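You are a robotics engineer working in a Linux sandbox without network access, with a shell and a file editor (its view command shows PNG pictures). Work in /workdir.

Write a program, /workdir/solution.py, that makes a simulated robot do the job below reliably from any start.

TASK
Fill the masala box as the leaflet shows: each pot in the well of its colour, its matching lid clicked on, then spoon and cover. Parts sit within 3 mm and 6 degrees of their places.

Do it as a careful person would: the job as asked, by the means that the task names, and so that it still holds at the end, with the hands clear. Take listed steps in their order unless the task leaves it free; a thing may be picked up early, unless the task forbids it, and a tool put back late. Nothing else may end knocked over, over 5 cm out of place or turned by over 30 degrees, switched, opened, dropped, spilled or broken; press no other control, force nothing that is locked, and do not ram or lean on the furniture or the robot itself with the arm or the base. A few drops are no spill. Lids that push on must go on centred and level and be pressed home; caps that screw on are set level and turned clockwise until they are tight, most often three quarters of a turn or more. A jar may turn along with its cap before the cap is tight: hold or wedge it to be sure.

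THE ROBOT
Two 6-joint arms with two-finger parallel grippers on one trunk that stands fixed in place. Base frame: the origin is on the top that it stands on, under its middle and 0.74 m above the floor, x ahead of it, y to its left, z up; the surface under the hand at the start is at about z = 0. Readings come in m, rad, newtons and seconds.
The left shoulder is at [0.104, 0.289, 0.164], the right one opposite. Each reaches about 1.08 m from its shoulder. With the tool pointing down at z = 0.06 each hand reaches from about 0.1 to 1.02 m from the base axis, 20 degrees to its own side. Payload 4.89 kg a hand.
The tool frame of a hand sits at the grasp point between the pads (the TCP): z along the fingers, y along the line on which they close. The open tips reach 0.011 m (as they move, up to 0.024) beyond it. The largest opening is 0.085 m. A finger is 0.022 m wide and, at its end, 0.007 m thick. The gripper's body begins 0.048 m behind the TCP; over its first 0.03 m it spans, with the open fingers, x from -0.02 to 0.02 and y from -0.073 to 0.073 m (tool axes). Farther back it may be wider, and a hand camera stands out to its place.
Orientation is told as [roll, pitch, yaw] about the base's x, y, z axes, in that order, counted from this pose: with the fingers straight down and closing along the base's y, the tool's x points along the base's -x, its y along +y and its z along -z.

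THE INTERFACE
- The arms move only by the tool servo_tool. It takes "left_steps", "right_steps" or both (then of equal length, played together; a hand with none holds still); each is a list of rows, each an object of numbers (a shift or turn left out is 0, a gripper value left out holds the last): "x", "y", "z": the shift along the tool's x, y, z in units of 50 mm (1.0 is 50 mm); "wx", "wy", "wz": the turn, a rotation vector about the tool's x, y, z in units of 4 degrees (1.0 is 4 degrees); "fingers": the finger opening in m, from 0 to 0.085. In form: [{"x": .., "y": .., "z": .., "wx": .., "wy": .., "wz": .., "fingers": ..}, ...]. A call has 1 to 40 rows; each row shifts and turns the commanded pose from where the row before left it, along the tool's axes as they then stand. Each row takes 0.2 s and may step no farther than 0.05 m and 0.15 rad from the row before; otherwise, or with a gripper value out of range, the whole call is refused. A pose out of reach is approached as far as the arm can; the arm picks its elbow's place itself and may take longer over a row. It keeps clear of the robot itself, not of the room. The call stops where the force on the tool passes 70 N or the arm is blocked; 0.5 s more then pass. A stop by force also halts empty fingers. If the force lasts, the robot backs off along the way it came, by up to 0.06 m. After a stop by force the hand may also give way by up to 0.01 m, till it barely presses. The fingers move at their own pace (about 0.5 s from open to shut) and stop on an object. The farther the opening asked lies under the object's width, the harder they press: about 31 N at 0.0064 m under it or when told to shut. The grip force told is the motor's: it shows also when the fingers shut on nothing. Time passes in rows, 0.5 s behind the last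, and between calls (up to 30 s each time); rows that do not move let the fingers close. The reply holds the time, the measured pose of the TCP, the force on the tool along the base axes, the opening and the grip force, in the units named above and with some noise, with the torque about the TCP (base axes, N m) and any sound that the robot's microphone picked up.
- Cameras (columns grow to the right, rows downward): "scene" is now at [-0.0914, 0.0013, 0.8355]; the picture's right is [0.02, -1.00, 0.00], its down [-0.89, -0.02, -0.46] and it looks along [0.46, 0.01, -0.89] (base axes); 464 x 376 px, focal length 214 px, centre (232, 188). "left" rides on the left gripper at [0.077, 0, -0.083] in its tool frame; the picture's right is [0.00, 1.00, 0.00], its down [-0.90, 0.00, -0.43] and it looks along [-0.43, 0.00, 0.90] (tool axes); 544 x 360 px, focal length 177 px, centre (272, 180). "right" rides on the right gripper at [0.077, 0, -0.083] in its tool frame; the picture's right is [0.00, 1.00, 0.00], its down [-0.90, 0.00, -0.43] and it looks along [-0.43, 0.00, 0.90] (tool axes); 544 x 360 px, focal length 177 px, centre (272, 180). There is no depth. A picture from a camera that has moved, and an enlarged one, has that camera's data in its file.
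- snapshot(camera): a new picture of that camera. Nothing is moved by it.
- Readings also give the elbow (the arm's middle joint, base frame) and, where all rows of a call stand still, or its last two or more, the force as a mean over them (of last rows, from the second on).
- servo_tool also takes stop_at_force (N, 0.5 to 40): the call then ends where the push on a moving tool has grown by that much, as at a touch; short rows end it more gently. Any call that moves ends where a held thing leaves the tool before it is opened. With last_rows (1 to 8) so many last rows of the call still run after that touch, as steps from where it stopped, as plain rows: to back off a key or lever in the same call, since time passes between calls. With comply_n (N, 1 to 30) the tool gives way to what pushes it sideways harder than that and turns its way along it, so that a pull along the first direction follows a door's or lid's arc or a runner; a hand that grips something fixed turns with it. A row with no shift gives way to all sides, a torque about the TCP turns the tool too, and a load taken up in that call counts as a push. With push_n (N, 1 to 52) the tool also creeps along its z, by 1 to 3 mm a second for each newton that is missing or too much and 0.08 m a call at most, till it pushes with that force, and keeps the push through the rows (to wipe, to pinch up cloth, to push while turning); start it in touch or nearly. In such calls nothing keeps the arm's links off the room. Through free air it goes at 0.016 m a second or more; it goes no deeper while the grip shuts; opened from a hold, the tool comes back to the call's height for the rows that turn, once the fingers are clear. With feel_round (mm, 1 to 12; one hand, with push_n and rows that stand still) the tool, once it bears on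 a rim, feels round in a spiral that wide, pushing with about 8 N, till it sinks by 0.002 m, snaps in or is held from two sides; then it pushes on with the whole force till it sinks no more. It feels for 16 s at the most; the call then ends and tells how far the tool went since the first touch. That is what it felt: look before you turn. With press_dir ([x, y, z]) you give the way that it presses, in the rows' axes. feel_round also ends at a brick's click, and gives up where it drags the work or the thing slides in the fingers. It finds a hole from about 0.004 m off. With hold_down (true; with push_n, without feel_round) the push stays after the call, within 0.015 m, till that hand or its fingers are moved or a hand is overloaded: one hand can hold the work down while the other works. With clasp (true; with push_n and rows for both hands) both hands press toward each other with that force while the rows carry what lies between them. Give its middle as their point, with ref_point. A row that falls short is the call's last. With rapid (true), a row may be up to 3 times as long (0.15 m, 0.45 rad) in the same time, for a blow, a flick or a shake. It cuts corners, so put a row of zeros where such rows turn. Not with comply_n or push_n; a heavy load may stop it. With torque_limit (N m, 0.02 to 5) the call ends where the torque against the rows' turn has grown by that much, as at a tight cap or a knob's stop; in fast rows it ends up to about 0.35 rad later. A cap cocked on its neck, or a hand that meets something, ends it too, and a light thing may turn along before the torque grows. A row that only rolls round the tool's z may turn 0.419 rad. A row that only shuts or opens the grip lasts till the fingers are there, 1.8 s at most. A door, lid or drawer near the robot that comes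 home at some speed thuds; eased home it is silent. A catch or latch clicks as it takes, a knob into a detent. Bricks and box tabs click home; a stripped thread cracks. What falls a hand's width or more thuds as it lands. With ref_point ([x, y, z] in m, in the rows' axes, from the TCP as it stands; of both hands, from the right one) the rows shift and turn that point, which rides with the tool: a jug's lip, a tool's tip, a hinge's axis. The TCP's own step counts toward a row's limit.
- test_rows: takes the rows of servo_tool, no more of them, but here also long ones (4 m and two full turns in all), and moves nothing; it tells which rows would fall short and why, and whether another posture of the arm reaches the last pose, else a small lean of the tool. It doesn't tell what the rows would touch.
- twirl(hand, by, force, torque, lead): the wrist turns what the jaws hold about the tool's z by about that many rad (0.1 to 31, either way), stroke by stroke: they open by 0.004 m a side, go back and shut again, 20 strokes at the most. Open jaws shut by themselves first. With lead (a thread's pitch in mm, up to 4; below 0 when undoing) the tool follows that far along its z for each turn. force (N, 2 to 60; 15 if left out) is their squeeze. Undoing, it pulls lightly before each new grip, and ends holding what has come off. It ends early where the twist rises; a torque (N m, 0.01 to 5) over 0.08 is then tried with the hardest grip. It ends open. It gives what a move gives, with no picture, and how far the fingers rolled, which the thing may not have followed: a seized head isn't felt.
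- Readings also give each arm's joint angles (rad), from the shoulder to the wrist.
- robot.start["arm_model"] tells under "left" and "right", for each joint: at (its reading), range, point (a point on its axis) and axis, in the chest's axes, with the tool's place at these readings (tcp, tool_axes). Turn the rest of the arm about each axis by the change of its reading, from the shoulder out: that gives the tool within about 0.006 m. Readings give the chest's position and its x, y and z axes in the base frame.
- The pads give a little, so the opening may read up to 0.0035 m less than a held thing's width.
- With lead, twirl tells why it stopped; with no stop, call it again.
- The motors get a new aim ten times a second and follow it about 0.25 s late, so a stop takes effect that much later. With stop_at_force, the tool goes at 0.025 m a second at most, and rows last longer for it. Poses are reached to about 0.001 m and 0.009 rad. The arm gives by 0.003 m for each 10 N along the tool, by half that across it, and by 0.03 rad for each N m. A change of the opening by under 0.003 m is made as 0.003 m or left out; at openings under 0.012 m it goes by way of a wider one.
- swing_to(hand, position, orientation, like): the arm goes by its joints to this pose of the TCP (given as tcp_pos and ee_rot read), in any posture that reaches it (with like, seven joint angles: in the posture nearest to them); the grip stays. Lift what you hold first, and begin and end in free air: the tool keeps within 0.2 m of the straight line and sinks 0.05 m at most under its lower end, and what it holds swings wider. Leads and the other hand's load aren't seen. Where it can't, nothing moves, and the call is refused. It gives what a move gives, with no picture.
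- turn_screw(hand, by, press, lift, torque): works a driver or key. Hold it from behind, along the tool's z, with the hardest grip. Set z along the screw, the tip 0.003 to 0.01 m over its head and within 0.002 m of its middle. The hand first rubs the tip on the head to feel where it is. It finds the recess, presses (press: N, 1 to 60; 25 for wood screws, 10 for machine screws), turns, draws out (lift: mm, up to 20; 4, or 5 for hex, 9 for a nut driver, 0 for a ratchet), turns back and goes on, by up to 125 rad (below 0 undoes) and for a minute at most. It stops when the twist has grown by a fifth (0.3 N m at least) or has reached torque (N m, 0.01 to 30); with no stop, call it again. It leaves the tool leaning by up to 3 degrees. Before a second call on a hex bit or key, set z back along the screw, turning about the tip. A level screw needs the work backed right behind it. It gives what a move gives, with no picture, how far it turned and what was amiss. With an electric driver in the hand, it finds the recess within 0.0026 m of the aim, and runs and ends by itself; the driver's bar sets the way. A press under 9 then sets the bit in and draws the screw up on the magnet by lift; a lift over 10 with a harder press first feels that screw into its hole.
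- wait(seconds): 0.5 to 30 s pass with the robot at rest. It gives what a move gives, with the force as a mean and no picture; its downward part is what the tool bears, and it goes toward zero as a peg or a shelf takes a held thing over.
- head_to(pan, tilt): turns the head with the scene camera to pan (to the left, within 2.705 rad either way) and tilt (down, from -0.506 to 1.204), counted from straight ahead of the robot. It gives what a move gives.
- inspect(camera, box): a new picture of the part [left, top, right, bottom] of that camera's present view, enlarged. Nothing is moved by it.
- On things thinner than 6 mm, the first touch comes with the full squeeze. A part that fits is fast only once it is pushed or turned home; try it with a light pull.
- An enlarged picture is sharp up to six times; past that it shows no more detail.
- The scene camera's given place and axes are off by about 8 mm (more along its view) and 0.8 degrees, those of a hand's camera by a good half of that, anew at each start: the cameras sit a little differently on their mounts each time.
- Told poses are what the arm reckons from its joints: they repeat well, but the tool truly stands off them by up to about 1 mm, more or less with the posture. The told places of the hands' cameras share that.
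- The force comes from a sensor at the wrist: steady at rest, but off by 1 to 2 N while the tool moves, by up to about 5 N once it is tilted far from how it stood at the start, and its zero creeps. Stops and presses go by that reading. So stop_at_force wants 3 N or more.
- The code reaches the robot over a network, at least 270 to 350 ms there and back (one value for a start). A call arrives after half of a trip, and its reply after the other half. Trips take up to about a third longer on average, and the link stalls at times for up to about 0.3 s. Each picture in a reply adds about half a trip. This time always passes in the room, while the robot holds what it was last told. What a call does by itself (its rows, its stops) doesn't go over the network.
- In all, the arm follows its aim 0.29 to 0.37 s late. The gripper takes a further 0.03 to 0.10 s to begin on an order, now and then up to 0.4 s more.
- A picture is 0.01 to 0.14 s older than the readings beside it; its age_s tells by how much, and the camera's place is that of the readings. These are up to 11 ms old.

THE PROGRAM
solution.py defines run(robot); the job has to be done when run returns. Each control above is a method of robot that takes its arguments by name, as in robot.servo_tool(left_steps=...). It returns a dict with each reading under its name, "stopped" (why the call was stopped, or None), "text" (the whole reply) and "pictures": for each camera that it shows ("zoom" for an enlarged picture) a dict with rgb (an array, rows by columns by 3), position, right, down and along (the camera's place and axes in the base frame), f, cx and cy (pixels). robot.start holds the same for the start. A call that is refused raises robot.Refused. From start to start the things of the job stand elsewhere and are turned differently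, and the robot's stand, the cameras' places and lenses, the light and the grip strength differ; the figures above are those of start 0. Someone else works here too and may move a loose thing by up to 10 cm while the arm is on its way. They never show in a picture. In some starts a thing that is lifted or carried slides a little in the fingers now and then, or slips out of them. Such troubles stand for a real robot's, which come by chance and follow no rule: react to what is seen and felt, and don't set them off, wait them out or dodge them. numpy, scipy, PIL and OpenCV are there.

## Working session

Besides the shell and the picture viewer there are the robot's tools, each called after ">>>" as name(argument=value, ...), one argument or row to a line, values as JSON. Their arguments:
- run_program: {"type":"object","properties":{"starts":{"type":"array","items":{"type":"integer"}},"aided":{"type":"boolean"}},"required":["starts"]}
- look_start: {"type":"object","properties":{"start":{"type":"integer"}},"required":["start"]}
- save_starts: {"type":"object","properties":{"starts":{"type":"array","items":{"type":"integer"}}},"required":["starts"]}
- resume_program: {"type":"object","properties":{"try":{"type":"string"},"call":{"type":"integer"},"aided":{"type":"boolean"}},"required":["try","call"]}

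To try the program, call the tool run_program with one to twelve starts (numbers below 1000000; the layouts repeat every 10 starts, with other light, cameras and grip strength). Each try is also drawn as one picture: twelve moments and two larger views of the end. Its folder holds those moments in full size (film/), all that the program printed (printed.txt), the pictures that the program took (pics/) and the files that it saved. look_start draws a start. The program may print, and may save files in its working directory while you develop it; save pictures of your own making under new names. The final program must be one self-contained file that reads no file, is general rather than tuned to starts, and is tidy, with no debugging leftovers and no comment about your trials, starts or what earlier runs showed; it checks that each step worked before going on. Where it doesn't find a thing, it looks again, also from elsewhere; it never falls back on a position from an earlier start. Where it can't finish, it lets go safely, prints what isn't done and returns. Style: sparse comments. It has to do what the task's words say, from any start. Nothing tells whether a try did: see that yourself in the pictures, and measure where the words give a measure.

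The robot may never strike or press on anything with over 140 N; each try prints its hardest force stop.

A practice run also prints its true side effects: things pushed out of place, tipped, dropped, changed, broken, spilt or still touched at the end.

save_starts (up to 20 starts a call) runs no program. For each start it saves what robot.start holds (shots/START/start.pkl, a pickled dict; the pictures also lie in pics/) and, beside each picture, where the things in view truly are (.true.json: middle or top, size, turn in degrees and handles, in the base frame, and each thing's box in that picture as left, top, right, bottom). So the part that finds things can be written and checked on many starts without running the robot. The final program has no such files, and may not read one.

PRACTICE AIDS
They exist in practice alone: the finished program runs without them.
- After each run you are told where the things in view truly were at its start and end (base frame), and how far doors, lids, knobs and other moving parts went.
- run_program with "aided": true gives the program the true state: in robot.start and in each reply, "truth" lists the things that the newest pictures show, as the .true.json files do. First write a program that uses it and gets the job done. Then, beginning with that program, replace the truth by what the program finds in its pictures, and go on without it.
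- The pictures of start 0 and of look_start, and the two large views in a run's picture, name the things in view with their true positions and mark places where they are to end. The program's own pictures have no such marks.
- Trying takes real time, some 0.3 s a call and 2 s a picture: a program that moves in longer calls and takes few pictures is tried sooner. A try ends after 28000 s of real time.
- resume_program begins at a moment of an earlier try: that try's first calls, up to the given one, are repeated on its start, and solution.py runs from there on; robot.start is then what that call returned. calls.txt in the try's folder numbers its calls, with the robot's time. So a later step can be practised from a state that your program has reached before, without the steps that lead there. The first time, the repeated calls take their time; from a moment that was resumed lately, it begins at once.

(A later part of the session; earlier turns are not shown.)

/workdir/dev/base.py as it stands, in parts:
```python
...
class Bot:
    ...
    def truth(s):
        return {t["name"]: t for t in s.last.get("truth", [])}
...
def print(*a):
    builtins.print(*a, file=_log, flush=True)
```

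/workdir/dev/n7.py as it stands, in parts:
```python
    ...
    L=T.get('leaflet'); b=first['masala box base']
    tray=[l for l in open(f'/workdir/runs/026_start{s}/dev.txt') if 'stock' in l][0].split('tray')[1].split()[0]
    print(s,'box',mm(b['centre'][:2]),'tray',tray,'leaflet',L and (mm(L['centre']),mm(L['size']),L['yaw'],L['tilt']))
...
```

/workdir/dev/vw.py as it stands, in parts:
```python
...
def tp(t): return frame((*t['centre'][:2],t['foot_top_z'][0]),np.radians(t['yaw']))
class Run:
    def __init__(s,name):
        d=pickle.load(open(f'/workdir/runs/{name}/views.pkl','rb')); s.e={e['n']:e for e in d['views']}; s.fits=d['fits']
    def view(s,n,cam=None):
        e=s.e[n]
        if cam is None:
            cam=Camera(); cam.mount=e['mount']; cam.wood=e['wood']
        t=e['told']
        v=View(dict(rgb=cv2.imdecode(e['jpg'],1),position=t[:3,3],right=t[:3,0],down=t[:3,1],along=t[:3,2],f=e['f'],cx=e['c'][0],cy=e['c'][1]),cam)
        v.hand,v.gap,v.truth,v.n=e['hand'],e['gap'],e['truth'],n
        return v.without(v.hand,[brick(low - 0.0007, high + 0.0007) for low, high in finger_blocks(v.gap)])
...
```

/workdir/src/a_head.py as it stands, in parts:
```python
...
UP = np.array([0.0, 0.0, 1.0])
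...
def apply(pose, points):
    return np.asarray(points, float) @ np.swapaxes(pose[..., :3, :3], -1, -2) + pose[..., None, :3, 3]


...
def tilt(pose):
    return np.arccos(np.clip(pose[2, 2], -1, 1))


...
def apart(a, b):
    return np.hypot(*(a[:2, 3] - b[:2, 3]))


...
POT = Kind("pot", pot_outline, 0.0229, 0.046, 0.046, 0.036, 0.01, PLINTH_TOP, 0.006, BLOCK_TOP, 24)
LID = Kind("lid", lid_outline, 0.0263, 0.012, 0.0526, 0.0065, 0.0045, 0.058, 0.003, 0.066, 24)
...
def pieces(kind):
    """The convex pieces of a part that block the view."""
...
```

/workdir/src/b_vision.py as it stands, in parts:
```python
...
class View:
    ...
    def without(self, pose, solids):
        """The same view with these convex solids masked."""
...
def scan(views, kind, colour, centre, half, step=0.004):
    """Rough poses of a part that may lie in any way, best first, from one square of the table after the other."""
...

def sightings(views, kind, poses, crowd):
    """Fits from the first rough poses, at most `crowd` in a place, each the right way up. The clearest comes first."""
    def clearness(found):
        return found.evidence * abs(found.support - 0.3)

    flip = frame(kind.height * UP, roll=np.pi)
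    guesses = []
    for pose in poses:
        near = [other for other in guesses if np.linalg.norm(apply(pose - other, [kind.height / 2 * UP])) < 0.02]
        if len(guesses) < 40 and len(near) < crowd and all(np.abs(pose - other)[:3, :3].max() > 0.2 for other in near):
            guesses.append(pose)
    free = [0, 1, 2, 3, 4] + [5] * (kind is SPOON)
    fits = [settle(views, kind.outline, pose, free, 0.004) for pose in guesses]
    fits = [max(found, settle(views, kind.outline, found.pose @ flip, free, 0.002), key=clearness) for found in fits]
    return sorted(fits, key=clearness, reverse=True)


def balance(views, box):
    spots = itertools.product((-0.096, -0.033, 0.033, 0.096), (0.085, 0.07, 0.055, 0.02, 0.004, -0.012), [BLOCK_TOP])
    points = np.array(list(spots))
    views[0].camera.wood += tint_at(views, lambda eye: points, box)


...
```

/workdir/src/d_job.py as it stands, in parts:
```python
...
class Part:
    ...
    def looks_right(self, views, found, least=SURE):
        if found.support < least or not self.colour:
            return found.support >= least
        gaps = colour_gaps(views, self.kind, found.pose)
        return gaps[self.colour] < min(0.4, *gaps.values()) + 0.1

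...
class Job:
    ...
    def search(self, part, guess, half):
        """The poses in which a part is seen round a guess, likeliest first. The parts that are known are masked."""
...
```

```bash
cd /workdir/dev; cat > n9.py <<'EOF'
from vw import *
import re,os,inspect
src=open('/workdir/src/b_vision.py').read(); a=src.index('def sightings'); b=src.index('def balance')
exec(src[a:b].replace('def sightings(views, kind, poses, crowd)','def sight2(views, kind, poses, crowd, total)').replace('< 40','< total'))
cases=[]
for d in sorted(glob.glob('/workdir/runs/0[23]*')):
    if not os.path.exists(d+'/dev.txt') or not os.path.exists(d+'/views.pkl') or d[14:17] in ('020',): continue
    for l in open(d+'/dev.txt'):
        m=re.search(r'SEARCH \d+s (\w+) (pot|lid) \(([-\d.]+),([-\d.]+)\) 0.144 views \[([\d, ]+)\].*true \(([-\d.,]+)\) f(-?\d+) y(-?\d+) t(\d+)',l)
        if m:
            c=(float(m[3]),float(m[4])); T=np.array(eval(m[6]))
            if np.abs(T[:2]-c).max()<150: cases.append((os.path.basename(d),m[1],m[2],eval(m[5]),c,T,int(m[9])))
print(len(cases)); runs={}
for name,col,kn,ns,c,T,tl in cases[int(sys.argv[1])::2]:
    if name not in runs: runs={name:Run(name)}
    V=[runs[name].view(n) for n in ns]; kind=POT if kn=='pot' else LID; part=Part(kind,col)
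    mid=lambda p: apply(p,[kind.height/2*UP])[0]
    for n,t in V[-1].truth.items():
        k=POT if n.endswith(' pot') else LID if n.endswith(' lid') else None
        if k and t['tilt']<10 and np.linalg.norm(np.array(t['centre'])-T/1e3)>0.003 and (k is LID or t['centre'][2]<0.035): V=[v.without(tp(t),pieces(k)) for v in V]
    G=scan(V,kind,col,np.array(c)/1e3,0.144); out=[]
    for crowd,total in ((4,40),(8,80)):
        t=time.time(); F=[f for f in sight2(V,kind,G,crowd,total) if f.evidence>30 and part.looks_right(V,f)]; gs=[]
        for f in F:
            if all(apart(f.pose,o.pose)>0.03 for o in gs): gs.append(f)
        k=[i for i,f in enumerate(gs) if np.linalg.norm(mid(f.pose)-T/1e3)<0.02]
        out.append('%s/%d %s %.0fs'%(k[0] if k else '-',len(gs),'q%.2f t%.0f'%(gs[k[0]].support,np.degrees(tilt(gs[k[0]].pose))) if k else '',time.time()-t))
    print(name[1:3],name[9:],ns[0],col,kn,'t%d'%tl,' | '.join(out),flush=True)
EOF
(python3 n9.py 0 > /tmp/n9a.log 2>&1 &); python3 n9.py 1 > /tmp/n9b.log 2>&1; while pgrep -f n9.py >/dev/null; do sleep 5; done; cat /tmp/n9a.log /tmp/n9b.log
```

```text
Still running in the background as job /tmp/bash_jobs.1000/eed300f660bd (pid 12285).
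```

```bash
cat /tmp/n9a.log /tmp/n9b.log | cut -c1-90
```

```text
39
21 2 215 pink pot t90 0/1 q0.51 t88 4s | 0/1 q0.51 t88 7s
22 11 156 white pot t90 0/1 q0.43 t89 5s | 0/1 q0.43 t89 10s
22 5 312 black lid t0 -/2  5s | -/3  9s
24 7 164 brown lid t0 0/2 q0.59 t8 3s | 0/2 q0.59 t8 5s
25 25 379 brown lid t0 0/2 q0.56 t3 3s | 0/2 q0.56 t3 7s
34 202 173 green pot t90 0/1 q0.56 t90 3s | 0/1 q0.56 t90 6s
34 202 387 yellow lid t17 0/1 q0.74 t19 3s | 0/1 q0.74 t19 5s
34 203 163 red pot t90 -/0  2s | 0/1 q0.55 t90 5s
34 203 251 red pot t90 0/2 q0.53 t90 2s | 0/2 q0.53 t90 4s
34 205 78 yellow pot t90 0/1 q0.62 t90 3s | 0/1 q0.62 t90 5s
34 205 316 pink pot t145 0/1 q0.58 t146 3s | 0/1 q0.58 t146 5s
34 207 161 red pot t90 0/2 q0.61 t91 2s | 0/2 q0.61 t91 5s
34 207 297 red pot t90 0/2 q0.62 t90 2s | 0/2 q0.62 t90 5s
34 208 166 green pot t90 0/1 q0.55 t90 3s | 0/1 q0.55 t90 5s
34 209 78 yellow pot t90 0/1 q0.53 t91 2s | 0/1 q0.53 t91 4s
34 209 248 green pot t90 0/2 q0.64 t90 3s | 0/2 q0.64 t90 5s
35 203 140 red pot t90 0/1 q0.53 t92 2s | 0/1 q0.53 t92 5s
36 207 218 red pot t90 0/1 q0.55 t91 3s | 0/1 q0.55 t91 5s
36 207 348 red pot t90 0/1 q0.51 t90 3s | 0/1 q0.52 t90 5s
36 207 470 red pot t90 -/0  3s | 0/1 q0.50 t92 5s
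39
21 2 386 red lid t180 0/2 q0.72 t180 3s | 0/2 q0.72 t179 6s
22 14 258 brown lid t18 0/1 q0.80 t17 4s | 0/1 q0.80 t17 8s
24 3 412 brown lid t0 0/3 q0.69 t4 4s | 0/3 q0.69 t4 8s
25 25 191 brown lid t0 0/1 q0.69 t2 4s | 0/2 q0.69 t2 8s
34 202 103 red pot t0 -/0  3s | 0/1 q0.48 t23 5s
34 202 299 white pot t0 0/1 q0.49 t11 4s | 0/1 q0.50 t10 8s
34 203 78 yellow pot t90 0/1 q0.50 t91 3s | 0/1 q0.50 t91 6s
34 203 187 red pot t90 0/2 q0.58 t90 3s | 0/2 q0.58 t90 5s
34 203 320 red pot t90 0/2 q0.52 t90 2s | 0/2 q0.52 t90 4s
34 205 212 black pot t180 0/2 q0.67 t180 4s | 0/2 q0.67 t180 7s
34 207 77 yellow pot t90 0/2 q0.48 t92 2s | 0/2 q0.48 t92 5s
34 207 226 red pot t90 0/2 q0.62 t91 3s | 0/2 q0.62 t91 5s
34 208 78 yellow pot t59 0/1 q0.52 t60 3s | 0/1 q0.52 t60 5s
34 208 302 pink pot t0 0/1 q0.57 t1 3s | 0/1 q0.57 t1 5s
34 209 163 red pot t180 0/2 q0.61 t174 3s | 0/2 q0.61 t174 5s
35 203 89 red pot t90 0/1 q0.51 t91 2s | 0/1 q0.51 t91 5s
36 207 161 red pot t90 0/1 q0.58 t91 3s | 0/1 q0.58 t91 5s
36 207 285 red pot t90 0/1 q0.50 t90 3s | 0/1 q0.51 t90 5s
36 207 405 red pot t90 0/1 q0.50 t92 3s | 0/1 q0.50 t92 5s
```

```bash
cd /workdir; ls; wc -l src/*.py; cat dev/mk.sh; cat src/a_head.py
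```

```text
__pycache__
dev
mont.py
old
pics
runs
shots
solution.py
src
start0
v
  297 src/a_head.py
  393 src/b_vision.py
  166 src/c_arm.py
  724 src/d_job.py
 1580 total
#!/bin/bash
# mk.sh [extra files...] : build solution.py
cd /workdir; cat src/a_head.py src/b_vision.py src/c_arm.py "$@" > solution.py; python3 -m py_compile solution.py && wc -l solution.py
"""Fill a masala box as its leaflet shows: pots, lids, spoon, cover.

Poses are 4x4 matrices in the base frame. A part's frame lies at the middle of its underside.
A hand's frame lies at the TCP, with z up the tool and x pointing away from the camera.
"""
import contextlib
import copy
import itertools
from collections import namedtuple

import cv2
import numpy as np
from scipy.optimize import least_squares, linear_sum_assignment
from scipy.spatial import KDTree
from scipy.spatial.transform import Rotation

UP = np.array([0.0, 0.0, 1.0])
TOOL_AXES = np.array([-1.0, 1.0, -1.0])

# The wells in the leaflet's order, in the frame of the box.
WELLS = {"yellow": (-0.066, 0.070), "red": (0.0, 0.070), "green": (0.066, 0.070), "brown": (-0.066, 0.004),
         "black": (0.0, 0.004), "white": (0.066, 0.004), "pink": (-0.066, -0.062)}
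WELL_RADIUS, BLOCK_HALF, BLOCK_TOP, BOX_HALF, PLINTH_TOP = 0.0238, 0.103, 0.038, 0.113, 0.020
SLOT, SLOT_HALF, RAIL_TOP = (0.035, -0.066), (0.0558, 0.0155), 0.043
BAND = 0.0229, 0.0324
CUP_AT, CUP_RADIUS, BAR_HALF, BAR_HEIGHT = 0.038, 0.012, 0.006, 0.012
COVER_TOP, WINDOW_HALF, KNOB_RADIUS = 0.058, 0.088, 0.015
TRAY_HALF, TRAY_RIM = (0.150, 0.161), 0.012
CARRY = 0.083  # carried things pass at this height
SIDE_REACH = 0.64  # the hands take nothing that lies farther out to the side
SURE = 0.42  # the least support for an outline that is really there
STEEP = 0.62  # a part that is held at a greater angle cannot be set into the box
SIDEWAYS = 1.35  # a part that is held at a greater angle can be passed to the other hand
LEANS = 0, 0.17, 0.33, 0.46, 0.58, -0.17, -0.33  # of a hand that takes a part
PATIENCE = 9  # setbacks with one part before the job is given up

# Colours as (log brightness, log red/green, log blue/green), counted from the block's wood.
WOOD = (4.85, 0.24, -0.38)
SPICES = {"yellow": (-0.58, 0.09, -1.45), "red": (-0.93, 0.89, -0.01), "green": (-0.74, -0.36, -0.26),
          "brown": (-0.69, 0.12, -0.05), "black": (-1.36, -0.10, 0.32), "white": (0.40, -0.20, 0.34),
          "pink": (-0.09, 0.10, 0.31)}
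PAINTS = {"yellow": (-0.08, -0.02, -0.78), "red": (-0.51, 0.89, 0.27), "green": (-0.47, -0.78, -0.19),
          "brown": (-0.68, 0.08, 0.14), "black": (-0.79, -0.20, 0.36), "white": (0.40, -0.20, 0.34),
          "pink": (0.04, 0.24, 0.52)}


class Setback(Exception):
    """A step did not go as it should."""


class NoWay(Setback):
    """The hand has no room or reach for a step."""


# Poses

def twist(delta):
    """The pose(s) for a shift and a rotation vector."""
    delta = np.asarray(delta, float)
    pose = np.tile(np.eye(4), delta.shape[:-1] + (1, 1))
    pose[..., :3, :3] = Rotation.from_rotvec(delta[..., 3:]).as_matrix()
    pose[..., :3, 3] = delta[..., :3]
    return pose


def frame(position=(0.0, 0.0, 0.0), yaw=0.0, lean=0.0, roll=0.0):
    return twist((*position, 0, 0, yaw)) @ twist((0, 0, 0, roll, lean, 0))


def relative(a, b):
    return np.linalg.inv(a) @ b


def offset(a, b):
    """Shift and rotation vector from pose a to pose b, along a's axes."""
    step = relative(a, b)
    return np.r_[step[:3, 3], Rotation.from_matrix(step[:3, :3]).as_rotvec()]


def shifted(pose, by):
    moved = pose.copy()
    moved[:3, 3] += by
    return moved


def raised(pose, by):
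    return shifted(pose, by * UP)


def apply(pose, points):
    return np.asarray(points, float) @ np.swapaxes(pose[..., :3, :3], -1, -2) + pose[..., None, :3, 3]


def heading(pose):
    return np.arctan2(pose[1, 0] - pose[0, 1], pose[0, 0] + pose[1, 1])


def leaning(pose):
    """The lean and roll that `frame` takes."""
    return offset(levelled(pose), pose)[[4, 3]]


def tilt(pose):
    return np.arccos(np.clip(pose[2, 2], -1, 1))


def pitch(pose):
    return np.arctan2(pose[0, 2], pose[2, 2])


def levelled(pose, z=None):
    return frame((*pose[:2, 3], pose[2, 3] if z is None else z), heading(pose))


def apart(a, b):
    return np.hypot(*(a[:2, 3] - b[:2, 3]))


def wrap(angle):
    return (angle + np.pi) % (2 * np.pi) - np.pi


# Outlines: rows of a point and its tangent, in the part's frame, as seen from the point `eye`.

def ring(radius, z, count=36, centre=(0.0, 0.0), facing=None, eye=None):
    angle = np.arange(count) * 2 * np.pi / count
    out = np.column_stack([np.cos(angle), np.sin(angle), np.zeros(count)])
    curve = np.hstack([(*centre, z) + radius * out, out[:, (1, 0, 2)] * (-1, 1, 0)])
    if facing:
        sight = eye - curve[:, :3]
        curve = curve[facing * ((out * sight).sum(1) / np.linalg.norm(sight, axis=1) - 0.08) > 0]
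    return curve


def line(a, b, count):
    a, b = np.array(a, float), np.array(b, float)
    share = (np.arange(count)[:, None] + 0.5) / count
    return np.c_[a + share * (b - a), np.tile((b - a) / np.linalg.norm(b - a), (count, 1))]


def rectangle(half, z, spacing, centre=(0.0, 0.0)):
    corners = [np.r_[centre + np.multiply(half, s), z] for s in ((1, 1), (-1, 1), (-1, -1), (1, -1), (1, 1))]
    return np.vstack([line(a, b, round(np.linalg.norm(b - a) / spacing) + 1) for a, b in itertools.pairwise(corners)])


def flanks(kind, eye):
    """The two lines in which the wall of a pot or lid ends, if it is seen from the side."""
    distance = np.hypot(*eye[:2])
    if distance < 1.2 * abs(eye[2]) + kind.radius:
        return []
    angles = np.arctan2(eye[1], eye[0]) + np.arccos(kind.radius / distance) * np.array([-1, 1])
    return [line((x, y, 0.002), (x, y, kind.height - 0.001), round(kind.height / 0.003))
            for x, y in kind.radius * np.c_[np.cos(angles), np.sin(angles)]]


def pot_outline(eye):
    if eye[2] > POT.height + 0.015:
        near, far = [(0.0212, POT.height), (POT.radius, 0.0035)], [(0.0228, 0.0463), (0.0212, 0.0402)]
    else:
        near, far = [(POT.radius, POT.height), (0.021, 0)], [(0.0215, 0.0005)] * int(eye[2] < -0.015)
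    near += [(POT.radius, z) for z in BAND]
    return np.vstack([ring(radius, z, 48, facing=facing, eye=eye)
                      for facing, rings in ((1, near), (-1, far)) for radius, z in rings] + flanks(POT, eye))


def lid_outline(eye):
    if eye[2] > LID.height + 0.01:
        rings = [(LID.radius, 0.0107, 64, None), (0.025, LID.height, 24, None), (LID.radius, 0, 64, 1)]
    elif eye[2] < -0.01:
        rings = [(LID.radius, 0, 64, None), (0.0235, 0, 40, None), (0.0235, 0.01, 48, -1), (LID.radius, 0.011, 64, 1)]
    else:
        rings = [(LID.radius, z, 64, 1) for z in (0, LID.height)]
    return np.vstack([ring(radius, z, count, facing=facing, eye=eye) for radius, z, count, facing in rings]
                     + flanks(LID, eye))


def spoon_outline(eye):
    above, sight = eye[2] > BAR_HALF, eye - (CUP_AT, 0, BAR_HALF)
    slanting = abs(sight[2]) < 0.8 * np.hypot(*sight[:2])
    if above:
        rings = [(CUP_RADIUS, SPOON.height, None), (0.01, SPOON.height, None)] + [(0.008, 0, 1)] * int(slanting)
    else:
        rings = [(CUP_RADIUS, SPOON.height, 1), (0.008, 0, None)] + [(CUP_RADIUS, 0.006, -1)] * int(not slanting)
    curves = [ring(radius, z, 24, (CUP_AT, 0), facing, eye) for radius, z, facing in rings]
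    section = ring(0.0077, 0, 32)[:, :2].clip(-BAR_HALF, BAR_HALF) + (0, BAR_HALF)
    bearings = np.angle(((eye[1:] - section) @ (1, 1j)) / (sight[1:] @ (1, 1j)))
    curves += [line((0.003 - SPOON.radius, y, z), (CUP_AT - 0.015, y, z), 24)
               for y, z in section[[bearings.argmin(), bearings.argmax()]]]
    z = 0.001 if (eye[0] < -SPOON.radius) == above else BAR_HEIGHT - 0.001
    return np.vstack(curves + [line((-SPOON.radius, -0.004, z), (-SPOON.radius, 0.004, z), 6)])


def cover_outline(eye):
    return np.vstack([rectangle(0.1123, COVER_TOP, 0.009), rectangle(0.1038, COVER_TOP, 0.018),
                      rectangle(WINDOW_HALF, COVER_TOP + 0.001, 0.007), ring(KNOB_RADIUS, 0.0804)])


def tray_outline(eye):
    return rectangle(TRAY_HALF, TRAY_RIM, 0.01)


def box_outline(eye, contents=()):
    rails = [line((SLOT[0] - SLOT_HALF[0], y, RAIL_TOP), (SLOT[0] + SLOT_HALF[0], y, RAIL_TOP), 16)
             for middle in (SLOT[1] - SLOT_HALF[1], SLOT[1] + SLOT_HALF[1])
             for y in [middle + np.sign(middle - eye[1]) * 0.0017]]
    curve = np.vstack([ring(WELL_RADIUS, BLOCK_TOP, 24, centre) for centre in WELLS.values()]
                      + [rectangle(BLOCK_HALF, BLOCK_TOP, 0.006)] + rails)
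    for part in contents:
        centre, top = part.seated[:2, 3], part.seated[2, 3] + part.kind.height - 0.0013
        sight = eye - curve[:, :3]
        run = sight[:, :2] * ((top - curve[:, 2]) / sight[:, 2]).clip(1e-6)[:, None]
        share = (((centre - curve[:, :2]) * run).sum(1) / (run * run).sum(1)).clip(0, 1)
        clear = np.linalg.norm(curve[:, :2] + share[:, None] * run - centre, axis=1) > part.kind.radius + 0.002
        curve = np.vstack([curve[clear], ring(part.kind.radius, top, 16, centre)])
    return curve


# width: between the fingers; hold: the height at which they take the part; depth: how far their tips pass it;
# seat: the part's height in the box; astray: how much higher it may be let go; rim: its height where it just misses;
# turns: the number of headings in which it fits.
Kind = namedtuple("Kind", "name outline radius height width hold depth seat astray rim turns")
POT = Kind("pot", pot_outline, 0.0229, 0.046, 0.046, 0.036, 0.01, PLINTH_TOP, 0.006, BLOCK_TOP, 24)
LID = Kind("lid", lid_outline, 0.0263, 0.012, 0.0526, 0.0065, 0.0045, 0.058, 0.003, 0.066, 24)
SPOON = Kind("spoon", spoon_outline, 0.05, 0.014, 2 * BAR_HALF, 0.009, 0.0028, BLOCK_TOP, 0.003, RAIL_TOP, 1)
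COVER = Kind("cover", cover_outline, 0.16, 0.083, 2 * KNOB_RADIUS, 0.072, 0.008, PLINTH_TOP, 0.004, BLOCK_TOP, 4)


# Solids: clouds of points in the part's frame.

def drum(radius, height, centre=(0.0, 0.0)):
    return np.vstack([ring(radius, z, 16, centre)[:, :3] for z in (0, height)])


def brick(low, high):
    return np.array(list(itertools.product(*zip(low, high))))


def slab(half, z, spacing, centre=(0.0, 0.0)):
    insets = np.arange(0, np.min(half) - 0.001, spacing)
    return np.vstack([rectangle(np.subtract(half, inset), z, spacing, centre)[:, :3] for inset in insets])


def pieces(kind):
    """The convex pieces of a part that block the view."""
    if kind is SPOON:
        return [brick((-kind.radius, -0.008, 0), (CUP_AT, 0.008, 0.014)), drum(0.014, 0.015, (CUP_AT, 0))]
    if kind is COVER:
        side = brick((WINDOW_HALF - 0.002, -BOX_HALF, 0), (BOX_HALF + 0.002, BOX_HALF, COVER_TOP))
        return [apply(frame(yaw=k * np.pi / 2), side) for k in range(4)] + [drum(0.017, 0.025) + COVER_TOP * UP]
    return [drum(kind.radius + 0.002, kind.height + 0.001)]


def skin(kind):
    """Points all over a part."""
    if kind is SPOON:
        return np.vstack([slab((kind.radius, BAR_HALF), z, 0.004) for z in (0, BAR_HEIGHT)]
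                         + [drum(CUP_RADIUS, kind.height, (CUP_AT, 0))])
    if kind is COVER:
        return np.vstack([slab(BOX_HALF, COVER_TOP, 0.008), drum(KNOB_RADIUS, kind.height)])
    wall = [ring(kind.radius, z, 48)[:, :3] for z in np.linspace(0, kind.height, int(kind.height / 0.008) + 1)]
    return np.vstack(wall + [drum(kind.radius - inset, kind.height) for inset in (0.006, 0.012)])


# Patterns: where on a map a thing shows its colour, and where it does not.

def square(x, y, half):
    return (np.abs(x) < np.ravel(half)[0]) & (np.abs(y) < np.ravel(half)[-1])


def box_masks(x, y):
    block = square(x, y, BLOCK_HALF)
    holes = np.any([(np.hypot(x - a, y - b) < WELL_RADIUS) | square(x - a, y - b + 0.031, (0.023, 0.006))
                    for a, b in WELLS.values()], axis=0)
    return block & ~holes, holes | (square(x, y, BLOCK_HALF + 0.01) & ~block)


def spoon_masks(x, y):
    def grown(by):
        return (np.hypot(x - CUP_AT, y) < CUP_RADIUS + by) | square(x + 0.01, y, (0.04 + by, BAR_HALF + by))
    return grown(0) & (np.hypot(x - CUP_AT, y) > 0.008), grown(0.012) & ~grown(0.005)


def cover_masks(x, y):
    return (square(x, y, BOX_HALF) & ~square(x, y, WINDOW_HALF),
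            square(x, y, 0.05) | (square(x, y, BOX_HALF + 0.04) & ~square(x, y, BOX_HALF + 0.02)))


def tray_masks(x, y):
    inside = square(x, y, TRAY_HALF)
    return inside & ~square(x, y, np.subtract(TRAY_HALF, 0.02)), square(x, y, np.add(TRAY_HALF, 0.015)) & ~inside


Pattern = namedtuple("Pattern", "name masks colour height size step period")
BOX_PATTERN = Pattern("box", box_masks, (0, 0, 0), BLOCK_TOP, 0.17, 0.004, 2 * np.pi)
SPOON_PATTERN = Pattern("spoon", spoon_masks, (-0.1, 0, 0.05), BAR_HEIGHT, 0.065, 0.002, 2 * np.pi)
COVER_PATTERN = Pattern("cover", cover_masks, (-0.75, 0.15, 0.08), COVER_TOP, 0.22, 0.004, np.pi / 2)
TRAY_PATTERN = Pattern("tray", tray_masks, (0.25, -0.17, 0.30), TRAY_RIM, 0.25, 0.004, np.pi)
```

```bash
cd /workdir; cat src/b_vision.py
```

```text
# Seeing

def tint(rgb):
    level = np.log(np.asarray(rgb, np.float32) + 8)
    return np.stack([level.mean(-1), level[..., 0] - level[..., 1], level[..., 2] - level[..., 1]], -1)


def tint_gap(a, b):
    return np.linalg.norm((np.asarray(a) - b) * (0.3, 1.0, 0.7), axis=-1)


def sample(image, pixels):
    flat = np.asarray(pixels, np.float32).reshape(-1, pixels.shape[-2], 2)
    values = cv2.remap(image, flat, None, cv2.INTER_LINEAR, borderMode=cv2.BORDER_REPLICATE)
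    return values.reshape(pixels.shape[:-1] + image.shape[2:])


def edge_tensor(rgb, blur):
    level = cv2.GaussianBlur(np.log(rgb.astype(np.float32) + 40), (0, 0), blur) * 300 * blur
    down, right = np.gradient(level, axis=(0, 1))
    return np.dstack([(right * right).sum(2), (right * down).sum(2), (down * down).sum(2)])


def edge_across(tensor, normal):
    x, y = normal[..., 0], normal[..., 1]
    return np.sqrt(np.maximum(x * x * tensor[..., 0] + 2 * x * y * tensor[..., 1] + y * y * tensor[..., 2], 0))


def edge_support(tensor, normal):
    """From 0 to 1: how clearly there is an edge with this normal."""
    across = edge_across(tensor, normal)
    along = np.sqrt(np.maximum(tensor[..., 0] + tensor[..., 2] - across ** 2, 0))
    return np.maximum(across - along, 0) / (across + 8)


class Camera:
    """How a camera truly sits on its mount, and how it shows the block's wood."""

    def __init__(self):
        self.mount, self.wood = np.eye(4), np.array(WOOD)


class View:
    def __init__(self, picture, camera):
        self.camera, self.rgb = camera, np.asarray(picture["rgb"], np.uint8)
        self.told = frame(picture["position"])
        axes = np.transpose([picture["right"], picture["down"], picture["along"]])
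        self.told[:3, :3] = Rotation.from_matrix(axes).as_matrix()
        self.focus, self.centre = picture["f"], np.array([picture["cx"], picture["cy"]]) - 0.5
        self.free = np.pad(np.ones(np.subtract(self.rgb.shape[:2], 8), np.float32), 4)
        self.tensors, self.likenesses = {}, {}

    @property
    def pose(self):
        return self.told @ self.camera.mount

    def local(self, points):
        pose = self.pose
        return (points - pose[:3, 3]) @ pose[:3, :3]

    def eye(self, pose):
        return relative(pose, self.pose)[:3, 3]

    def pixels(self, points):
        seen = self.local(points)
        return np.clip(self.centre + self.focus * seen[..., :2] / np.maximum(seen[..., 2:], 1e-4), -9000, 9000)

    def scale(self, pose):
        """Pixels per metre at a part."""
        return self.focus / max(self.local(pose[:3, 3])[2], 0.05)

    def window(self, points):
        """The box of the picture to enlarge so as to show these points."""
        size = np.array(self.rgb.shape[1::-1])
        pixels = np.clip(self.pixels(points), 0, size)
        low, high = pixels.min(0), pixels.max(0)
        extent = size * np.clip(((high - low) / size).max(), 1 / 6, 1)
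        corner = np.clip((low + high - extent) / 2, 0, size - extent)
        return [int(round(value)) for value in (*corner, *(corner + extent))]

    def without(self, pose, solids):
        """The same view with these convex solids masked."""
        view = copy.copy(self)
        view.free, view.likenesses = self.free.copy(), {}
        for solid in solids:
            points = apply(pose, solid)
            if self.local(points)[:, 2].min() > 0.005:
                cv2.fillConvexPoly(view.free, cv2.convexHull(self.pixels(points).astype(np.int32)), 0)
        return view

    def sees(self, points):
        return sample(self.free, self.pixels(points)) > 0.99

    def tensor(self, blur):
        blur = round(max(blur, 0.8), 1)
        if blur not in self.tensors:
            self.tensors[blur] = edge_tensor(self.rgb, blur)
        return self.tensors[blur]

    def likeness(self, colour):
        if colour not in self.likenesses:
            gap = tint_gap(tint(self.rgb) - self.camera.wood, colour)
            self.likenesses[colour] = (self.free / (1 + (gap / 0.3) ** 4)).astype(np.float32)
        return self.likenesses[colour]

    def sweep(self, image, points, shifts):
        """The image's values at these points when they are moved by each of these small shifts."""
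        moves = self.pixels(points.mean(0) + shifts) - self.pixels(points.mean(0))
        return sample(image, self.pixels(points).astype(np.float32) + moves[:, None].astype(np.float32))

    def plan(self, grid, z, step):
        """The picture as from straight above on the plane z, and where it is to be trusted."""
        points = np.dstack([grid, np.full(grid.shape[:2], z)])
        eye = self.pose[:3, 3]
        blur = max(0.4, 0.4 * step * self.focus / (eye[2] - z))
        steep = np.linalg.norm(grid - eye[:2], axis=2) < 1.4 * (eye[2] - z)
        return sample(cv2.GaussianBlur(self.rgb, (0, 0), blur), self.pixels(points)), self.sees(points) & steep


class Trace:
    """The points of an outline that a view has in sight, with their normals in the picture."""

    def __init__(self, view, outline, pose):
        curve = outline(view.eye(pose))
        curve = curve[view.sees(apply(pose, curve[:, :3]))]
        self.view, self.points, self.scale = view, curve[:, :3], view.scale(pose)
        self.places, self.start = apply(pose, self.points), self.pixels(pose)
        along = view.pixels(apply(pose, self.points + 1e-4 * curve[:, 3:])) - self.start
        self.normals = along[:, ::-1] * (1, -1) / (np.linalg.norm(along, axis=1, keepdims=True) + 1e-9)

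    def pixels(self, pose):
        return self.view.pixels(apply(pose, self.points))

    def score(self, pose, blur):
        return edge_support(sample(self.view.tensor(blur * self.scale), self.pixels(pose)), self.normals).sum(-1)

    def sweep(self, shifts, blur):
        """The rough evidence for the outline when it is moved by each of these shifts."""
        tensor = self.view.sweep(self.view.tensor(blur * self.scale), self.places[::3], shifts)
        return (edge_support(tensor, self.normals[::3].astype(np.float32)) - 0.3).sum(1)

    def match(self, reach):
        """Find the nearest edges. Gives a function that tells by how many pixels a pose misses them."""
        width = max(1.5, reach * self.scale)
        shifts, normals = np.linspace(-width, width, 21), self.normals[:, None]
        tensor = sample(self.view.tensor(width / 6), self.start[:, None] + shifts[:, None] * normals)
        strength = edge_across(tensor, normals)
        peak = (strength * np.exp(-0.5 * (shifts / width) ** 2))[:, 1:-1].argmax(1) + 1
        near = np.take_along_axis(strength, np.clip(peak[:, None] + np.arange(-2, 3), 0, 20), 1)
        weight = np.maximum(near - 0.7 * near.max(1, keepdims=True), 0) + 1e-9
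        found = shifts[peak] + (weight @ np.arange(-2, 3)) / weight.sum(1) * (shifts[1] - shifts[0])
        trust = near[:, 2] ** 2 / (near[:, 2] ** 2 + 15 ** 2) * (np.abs(peak - 10) < 9)
        return lambda pose: trust * (((self.pixels(pose) - self.start) * self.normals).sum(1) - found)


def traces(views, outline, pose):
    return [trace for trace in (Trace(view, outline, pose) for view in views) if len(trace.points) >= 12]


# support: from 0 to 1, how well the pictures show the outline; evidence: its sum over what chance gives.
Fit = namedtuple("Fit", "pose support evidence")


def rate(views, outline, pose):
    seen = traces(views, outline, pose)
    total, count = sum(trace.score(pose, 0.00025) for trace in seen), max(40, sum(len(trace.points) for trace in seen))
    return Fit(pose, total / count, total - 0.3 * count)


def likeliest(fits):
    return max(fits, key=lambda result: result.evidence, default=Fit(None, 0, 0))


def refine(views, outline, pose, free, reach):
    seen = traces(views, outline, pose)
    if not seen:
        return pose
    matches, scale = [trace.match(reach) for trace in seen], np.mean([trace.scale for trace in seen])
    pull = 0.1 * scale * np.array([1, 1, 1, 0.03, 0.03, 0.03])[free]

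    def misses(values):
        moved = pose @ twist(values @ np.eye(6)[free])
        return np.concatenate([match(moved) for match in matches] + [values * pull])

    best = least_squares(misses, np.zeros(len(free)), loss="cauchy", f_scale=max(0.4, 0.25 * reach * scale),
                         x_scale=1 / pull, max_nfev=12)
    return pose @ twist(best.x @ np.eye(6)[free])


def settle(views, outline, pose, free, reach):
    for value in np.geomspace(reach, 0.0006, 3 if reach < 0.003 else 4):
        pose = refine(views, outline, pose, free, value)
    return rate(views, outline, pose)


def fit(views, outline, pose, spans, step=0.001, loose=()):
    """Search round a pose along its own axes (x, y, z, roll, pitch, yaw), refining the loose axes too."""
    seen = traces(views, outline, pose)
    if not seen:
        return rate(views, outline, pose)
    points = np.vstack([trace.points for trace in seen])
    steps = np.repeat([step, step / np.linalg.norm(points - points.mean(0), axis=1).mean()], 3)
    counts = np.ceil(np.pad(spans, (0, 6 - len(spans))) / steps).astype(int)
    nodes = np.array(list(itertools.product(*(range(-count, count + 1) for count in counts))))
    middle = points.mean(0) * UP
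    poses = pose @ frame(middle) @ twist(nodes * steps) @ frame(-middle)
    scores = np.concatenate([sum(trace.score(some, step / 2) for trace in seen)
                             for some in np.array_split(poses, 1 + len(poses) // 2000)])
    free, results = sorted({*np.flatnonzero(spans), *loose}), []
    while len(results) < 3 and scores.max() >= 0:
        best = scores.argmax()
        scores[np.abs(nodes - nodes[best]).max(1) <= 2] = -1
        results.append(settle(views, outline, poses[best], free, 1.5 * step))
    return likeliest(results)


def track(views, outline, pose, free, *searches):
    """Fit a thing that has most likely stayed where it was; a wider search wins only by a clear lead."""
    best = settle(views, outline, pose, free, 0.0012)
    for spans, step in searches:
        found = fit(views, outline, pose, spans, step, free)
        best = found if found.evidence > best.evidence + 4 else best
    return best


def ground(centre, half, step):
    axis = np.arange(-half, half + step / 2, step)
    return np.dstack(np.meshgrid(centre[0] + axis, centre[1] + axis))


def peaks(scores, radius, count):
    scores = scores.copy()
    for _ in range(count):
        row, column = np.unravel_index(scores.argmax(), scores.shape)
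        yield row, column
        cv2.circle(scores, (int(column), int(row)), int(radius), -1, -1)


def find_pattern(views, pattern, centre, half, floor=0.0, count=1):
    """The likeliest poses of a thing, by the pattern of its colour."""
    grid = ground(centre, half, pattern.step)
    total, weight = np.zeros((2,) + grid.shape[:2], np.float32)
    for view in views:
        image, valid = view.plan(grid, floor + pattern.height, pattern.step)
        total += valid * np.exp(-0.5 * (tint_gap(tint(image) - view.camera.wood, pattern.colour) / 0.13) ** 2)
        weight += valid
    layers = total / np.maximum(weight, 1), np.minimum(weight, 1)
    local = ground((0, 0), pattern.step * round(pattern.size / pattern.step), pattern.step)

    def mean(mask):
        kernel = mask.astype(np.float32) / mask.sum()
        likeness, known = (cv2.filter2D(layer, -1, kernel, borderType=cv2.BORDER_CONSTANT) for layer in layers)
        return likeness / np.maximum(known, 0.7)

    yaws = np.arange(0, pattern.period, np.radians(5))
    masks = [pattern.masks(*np.moveaxis(local @ frame(yaw=yaw)[:2, :2], 2, 0)) for yaw in yaws]
    maps = np.array([mean(inside) - mean(outside) for inside, outside in masks])
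    return [frame((*grid[row, column], floor), yaws[maps[:, row, column].argmax()])
            for row, column in peaks(maps.max(0), 0.4 * pattern.size / pattern.step, count)]


def find_rounds(views, kind, centre, half, floor, count):
    """The likeliest places of pots or lids, by their round edge in all the views."""
    step = 0.0015
    grid = ground(centre, half, step)
    total, weight = np.zeros((2,) + grid.shape[:2], np.float32)
    for view in views:
        image, valid = view.plan(grid, floor + kind.height - 0.0015, step)
        tensor = edge_tensor(image, 1.0)
        edges, share = np.zeros_like(total), np.zeros_like(total)
        for angle in np.arange(12) * np.pi / 12:
            normal = np.array([np.cos(angle), np.sin(angle)], np.float32)
            across = edge_support(tensor, normal) * valid
            for shift in (normal, -normal):
                by = np.round(shift[::-1] * (kind.radius - 0.0005) / step).astype(int)
                edges += np.roll(across, by, (0, 1)) / 24
                share += np.roll(valid, by, (0, 1)) / 24
        total += edges * (share > 0.7)
        weight += share * (share > 0.7)
    return [frame((*grid[row, column], floor)) for row, column in peaks(total / (weight + 0.25), 0.02 / step, count)]


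def tint_at(views, spots, pose):
    """The colour at spots that are given like an outline, with highlights left out."""
    tints = np.zeros((0, 3))
    for view in views:
        points = apply(pose, spots(view.eye(pose))[:, :3])
        if len(points):
            seen = tint(sample(view.rgb, view.pixels(points)))[view.sees(points)]
            tints = np.vstack([tints, seen - view.camera.wood])
    if len(tints) < 6:
        return np.full(3, 9.0)
    return np.median(tints[tints[:, 0] <= np.percentile(tints[:, 0], 70)], axis=0)


def patches(kind, pose):
    """Spots that show a part's colour as it lies, and the colours that they may have."""
    def disc(z):
        return np.vstack([ring(radius, z, 11) for radius in (0.004, 0.009, 0.013)])

    if kind is SPOON:
        return lambda eye: line((-kind.radius, 0, BAR_HALF), (CUP_AT, 0, BAR_HALF), 32), {"": SPOON_PATTERN.colour}
    if kind is LID:
        return lambda eye: disc(kind.height), PAINTS
    if tilt(pose) < 0.7:
        return lambda eye: disc(0.041), SPICES
    if tilt(pose) > 2.5:
        return lambda eye: disc(0), dict.fromkeys(PAINTS, PAINTS["white"])
    return lambda eye: ring(kind.radius, np.mean(BAND), 64, facing=1, eye=eye), PAINTS


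def colour_gaps(views, kind, pose):
    spots, palette = patches(kind, pose)
    seen = tint_at(views, spots, pose)
    return {colour: tint_gap(seen, model) for colour, model in palette.items()}


def attitudes(kind):
    """The ways in which a part may lie, each with its middle over the origin and its lowest point at z = 0."""
    if kind is SPOON:
        ways = [*itertools.product((-0.6, -0.3, 0, 0.3, 0.6), (0, np.pi)), (-0.07, np.pi / 2), (-0.07, -np.pi / 2)]
        turns = [frame(yaw=yaw, lean=lean) @ frame(roll=roll) for yaw in np.arange(32) * np.pi / 16
                 for lean, roll in ways]
    else:
        turns = [frame(yaw=yaw, lean=lean) for lean in np.arange(13) * np.pi / 12
                 for yaw in np.linspace(0, 2 * np.pi, max(1, round(24 * np.sin(lean))), endpoint=False)]
    body = np.vstack(pieces(kind))
    return [shifted(turn, -np.r_[turn[:2, 2] * kind.height / 2, apply(turn, body)[:, 2].min()]) for turn in turns]


def scan(views, kind, colour, centre, half, step=0.004):
    """Rough poses of a part that may lie in any way, best first, from one square of the table after the other."""
    across = step * np.arange(-5.5, 6)
    shifts = np.array(list(itertools.product(across, across, np.arange(0.002, 0.07, 0.007))))
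    results = []
    for spot, way in itertools.product(ground(centre, half, 12 * step).reshape(-1, 2), attitudes(kind)):
        pose = shifted(way, (*spot, 0))
        spots, palette = patches(kind, pose)
        likeness = [view.sweep(view.likeness(palette[colour]), apply(pose, points), shifts) for view in views
                    for points in [spots(view.eye(pose))[::4, :3]] if len(points)]
        likeness = np.hstack(likeness + [0 * shifts[:, :1]]).mean(1)
        likely = np.flatnonzero(likeness > 0.3)
        if len(likely):
            edges = sum(trace.sweep(shifts[likely], step / 2) for trace in traces(views, kind.outline, pose))
            scores = likeness[likely] * edges
            results.append((scores.max(), shifted(pose, shifts[likely[scores.argmax()]])))
    return [pose for _, pose in sorted(results, key=lambda item: -item[0])]


def sightings(views, kind, poses, crowd):
    """Fits from the first rough poses, at most `crowd` in a place, each the right way up. The clearest comes first."""
    def clearness(found):
        return found.evidence * abs(found.support - 0.3)

    flip = frame(kind.height * UP, roll=np.pi)
    guesses = []
    for pose in poses:
        near = [other for other in guesses if np.linalg.norm(apply(pose - other, [kind.height / 2 * UP])) < 0.02]
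        if len(guesses) < 40 and len(near) < crowd and all(np.abs(pose - other)[:3, :3].max() > 0.2 for other in near):
            guesses.append(pose)
    free = [0, 1, 2, 3, 4] + [5] * (kind is SPOON)
    fits = [settle(views, kind.outline, pose, free, 0.004) for pose in guesses]
    fits = [max(found, settle(views, kind.outline, found.pose @ flip, free, 0.002), key=clearness) for found in fits]
    return sorted(fits, key=clearness, reverse=True)


def balance(views, box):
    spots = itertools.product((-0.096, -0.033, 0.033, 0.096), (0.085, 0.07, 0.055, 0.02, 0.004, -0.012), [BLOCK_TOP])
    points = np.array(list(spots))
    views[0].camera.wood += tint_at(views, lambda eye: points, box)


def calibrate(views, poses):
    """Find how a hand's camera sits on its mount from the box's pose in each view. Gives the box's true pose."""
    camera = views[0].camera
    prior = np.repeat([100, 50], 3)
    state = np.r_[offset(np.eye(4), camera.mount), poses[0][:2, 3], heading(poses[0])]

    def unpack(values):
        camera.mount = twist(values[:6])
        return frame((*values[6:8], 0), values[8])

    def misses(values, matches):
        pose = unpack(values)
        return np.concatenate([match(pose) for match in matches] + [values[:6] * prior])

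    for reach, soft in ((0.001, 10.0), (0.004, 2.0), (0.003, 1.0), (0.0015, 0.5), (0.0008, 0.4)):
        matches = [Trace(view, box_outline, pose).match(reach) for view, pose in zip(views, poses)]
        state = least_squares(misses, state, loss="soft_l1", f_scale=soft, x_scale=1e-3, args=(matches,)).x
        poses = [unpack(state)] * len(views)
    return poses[0]
```

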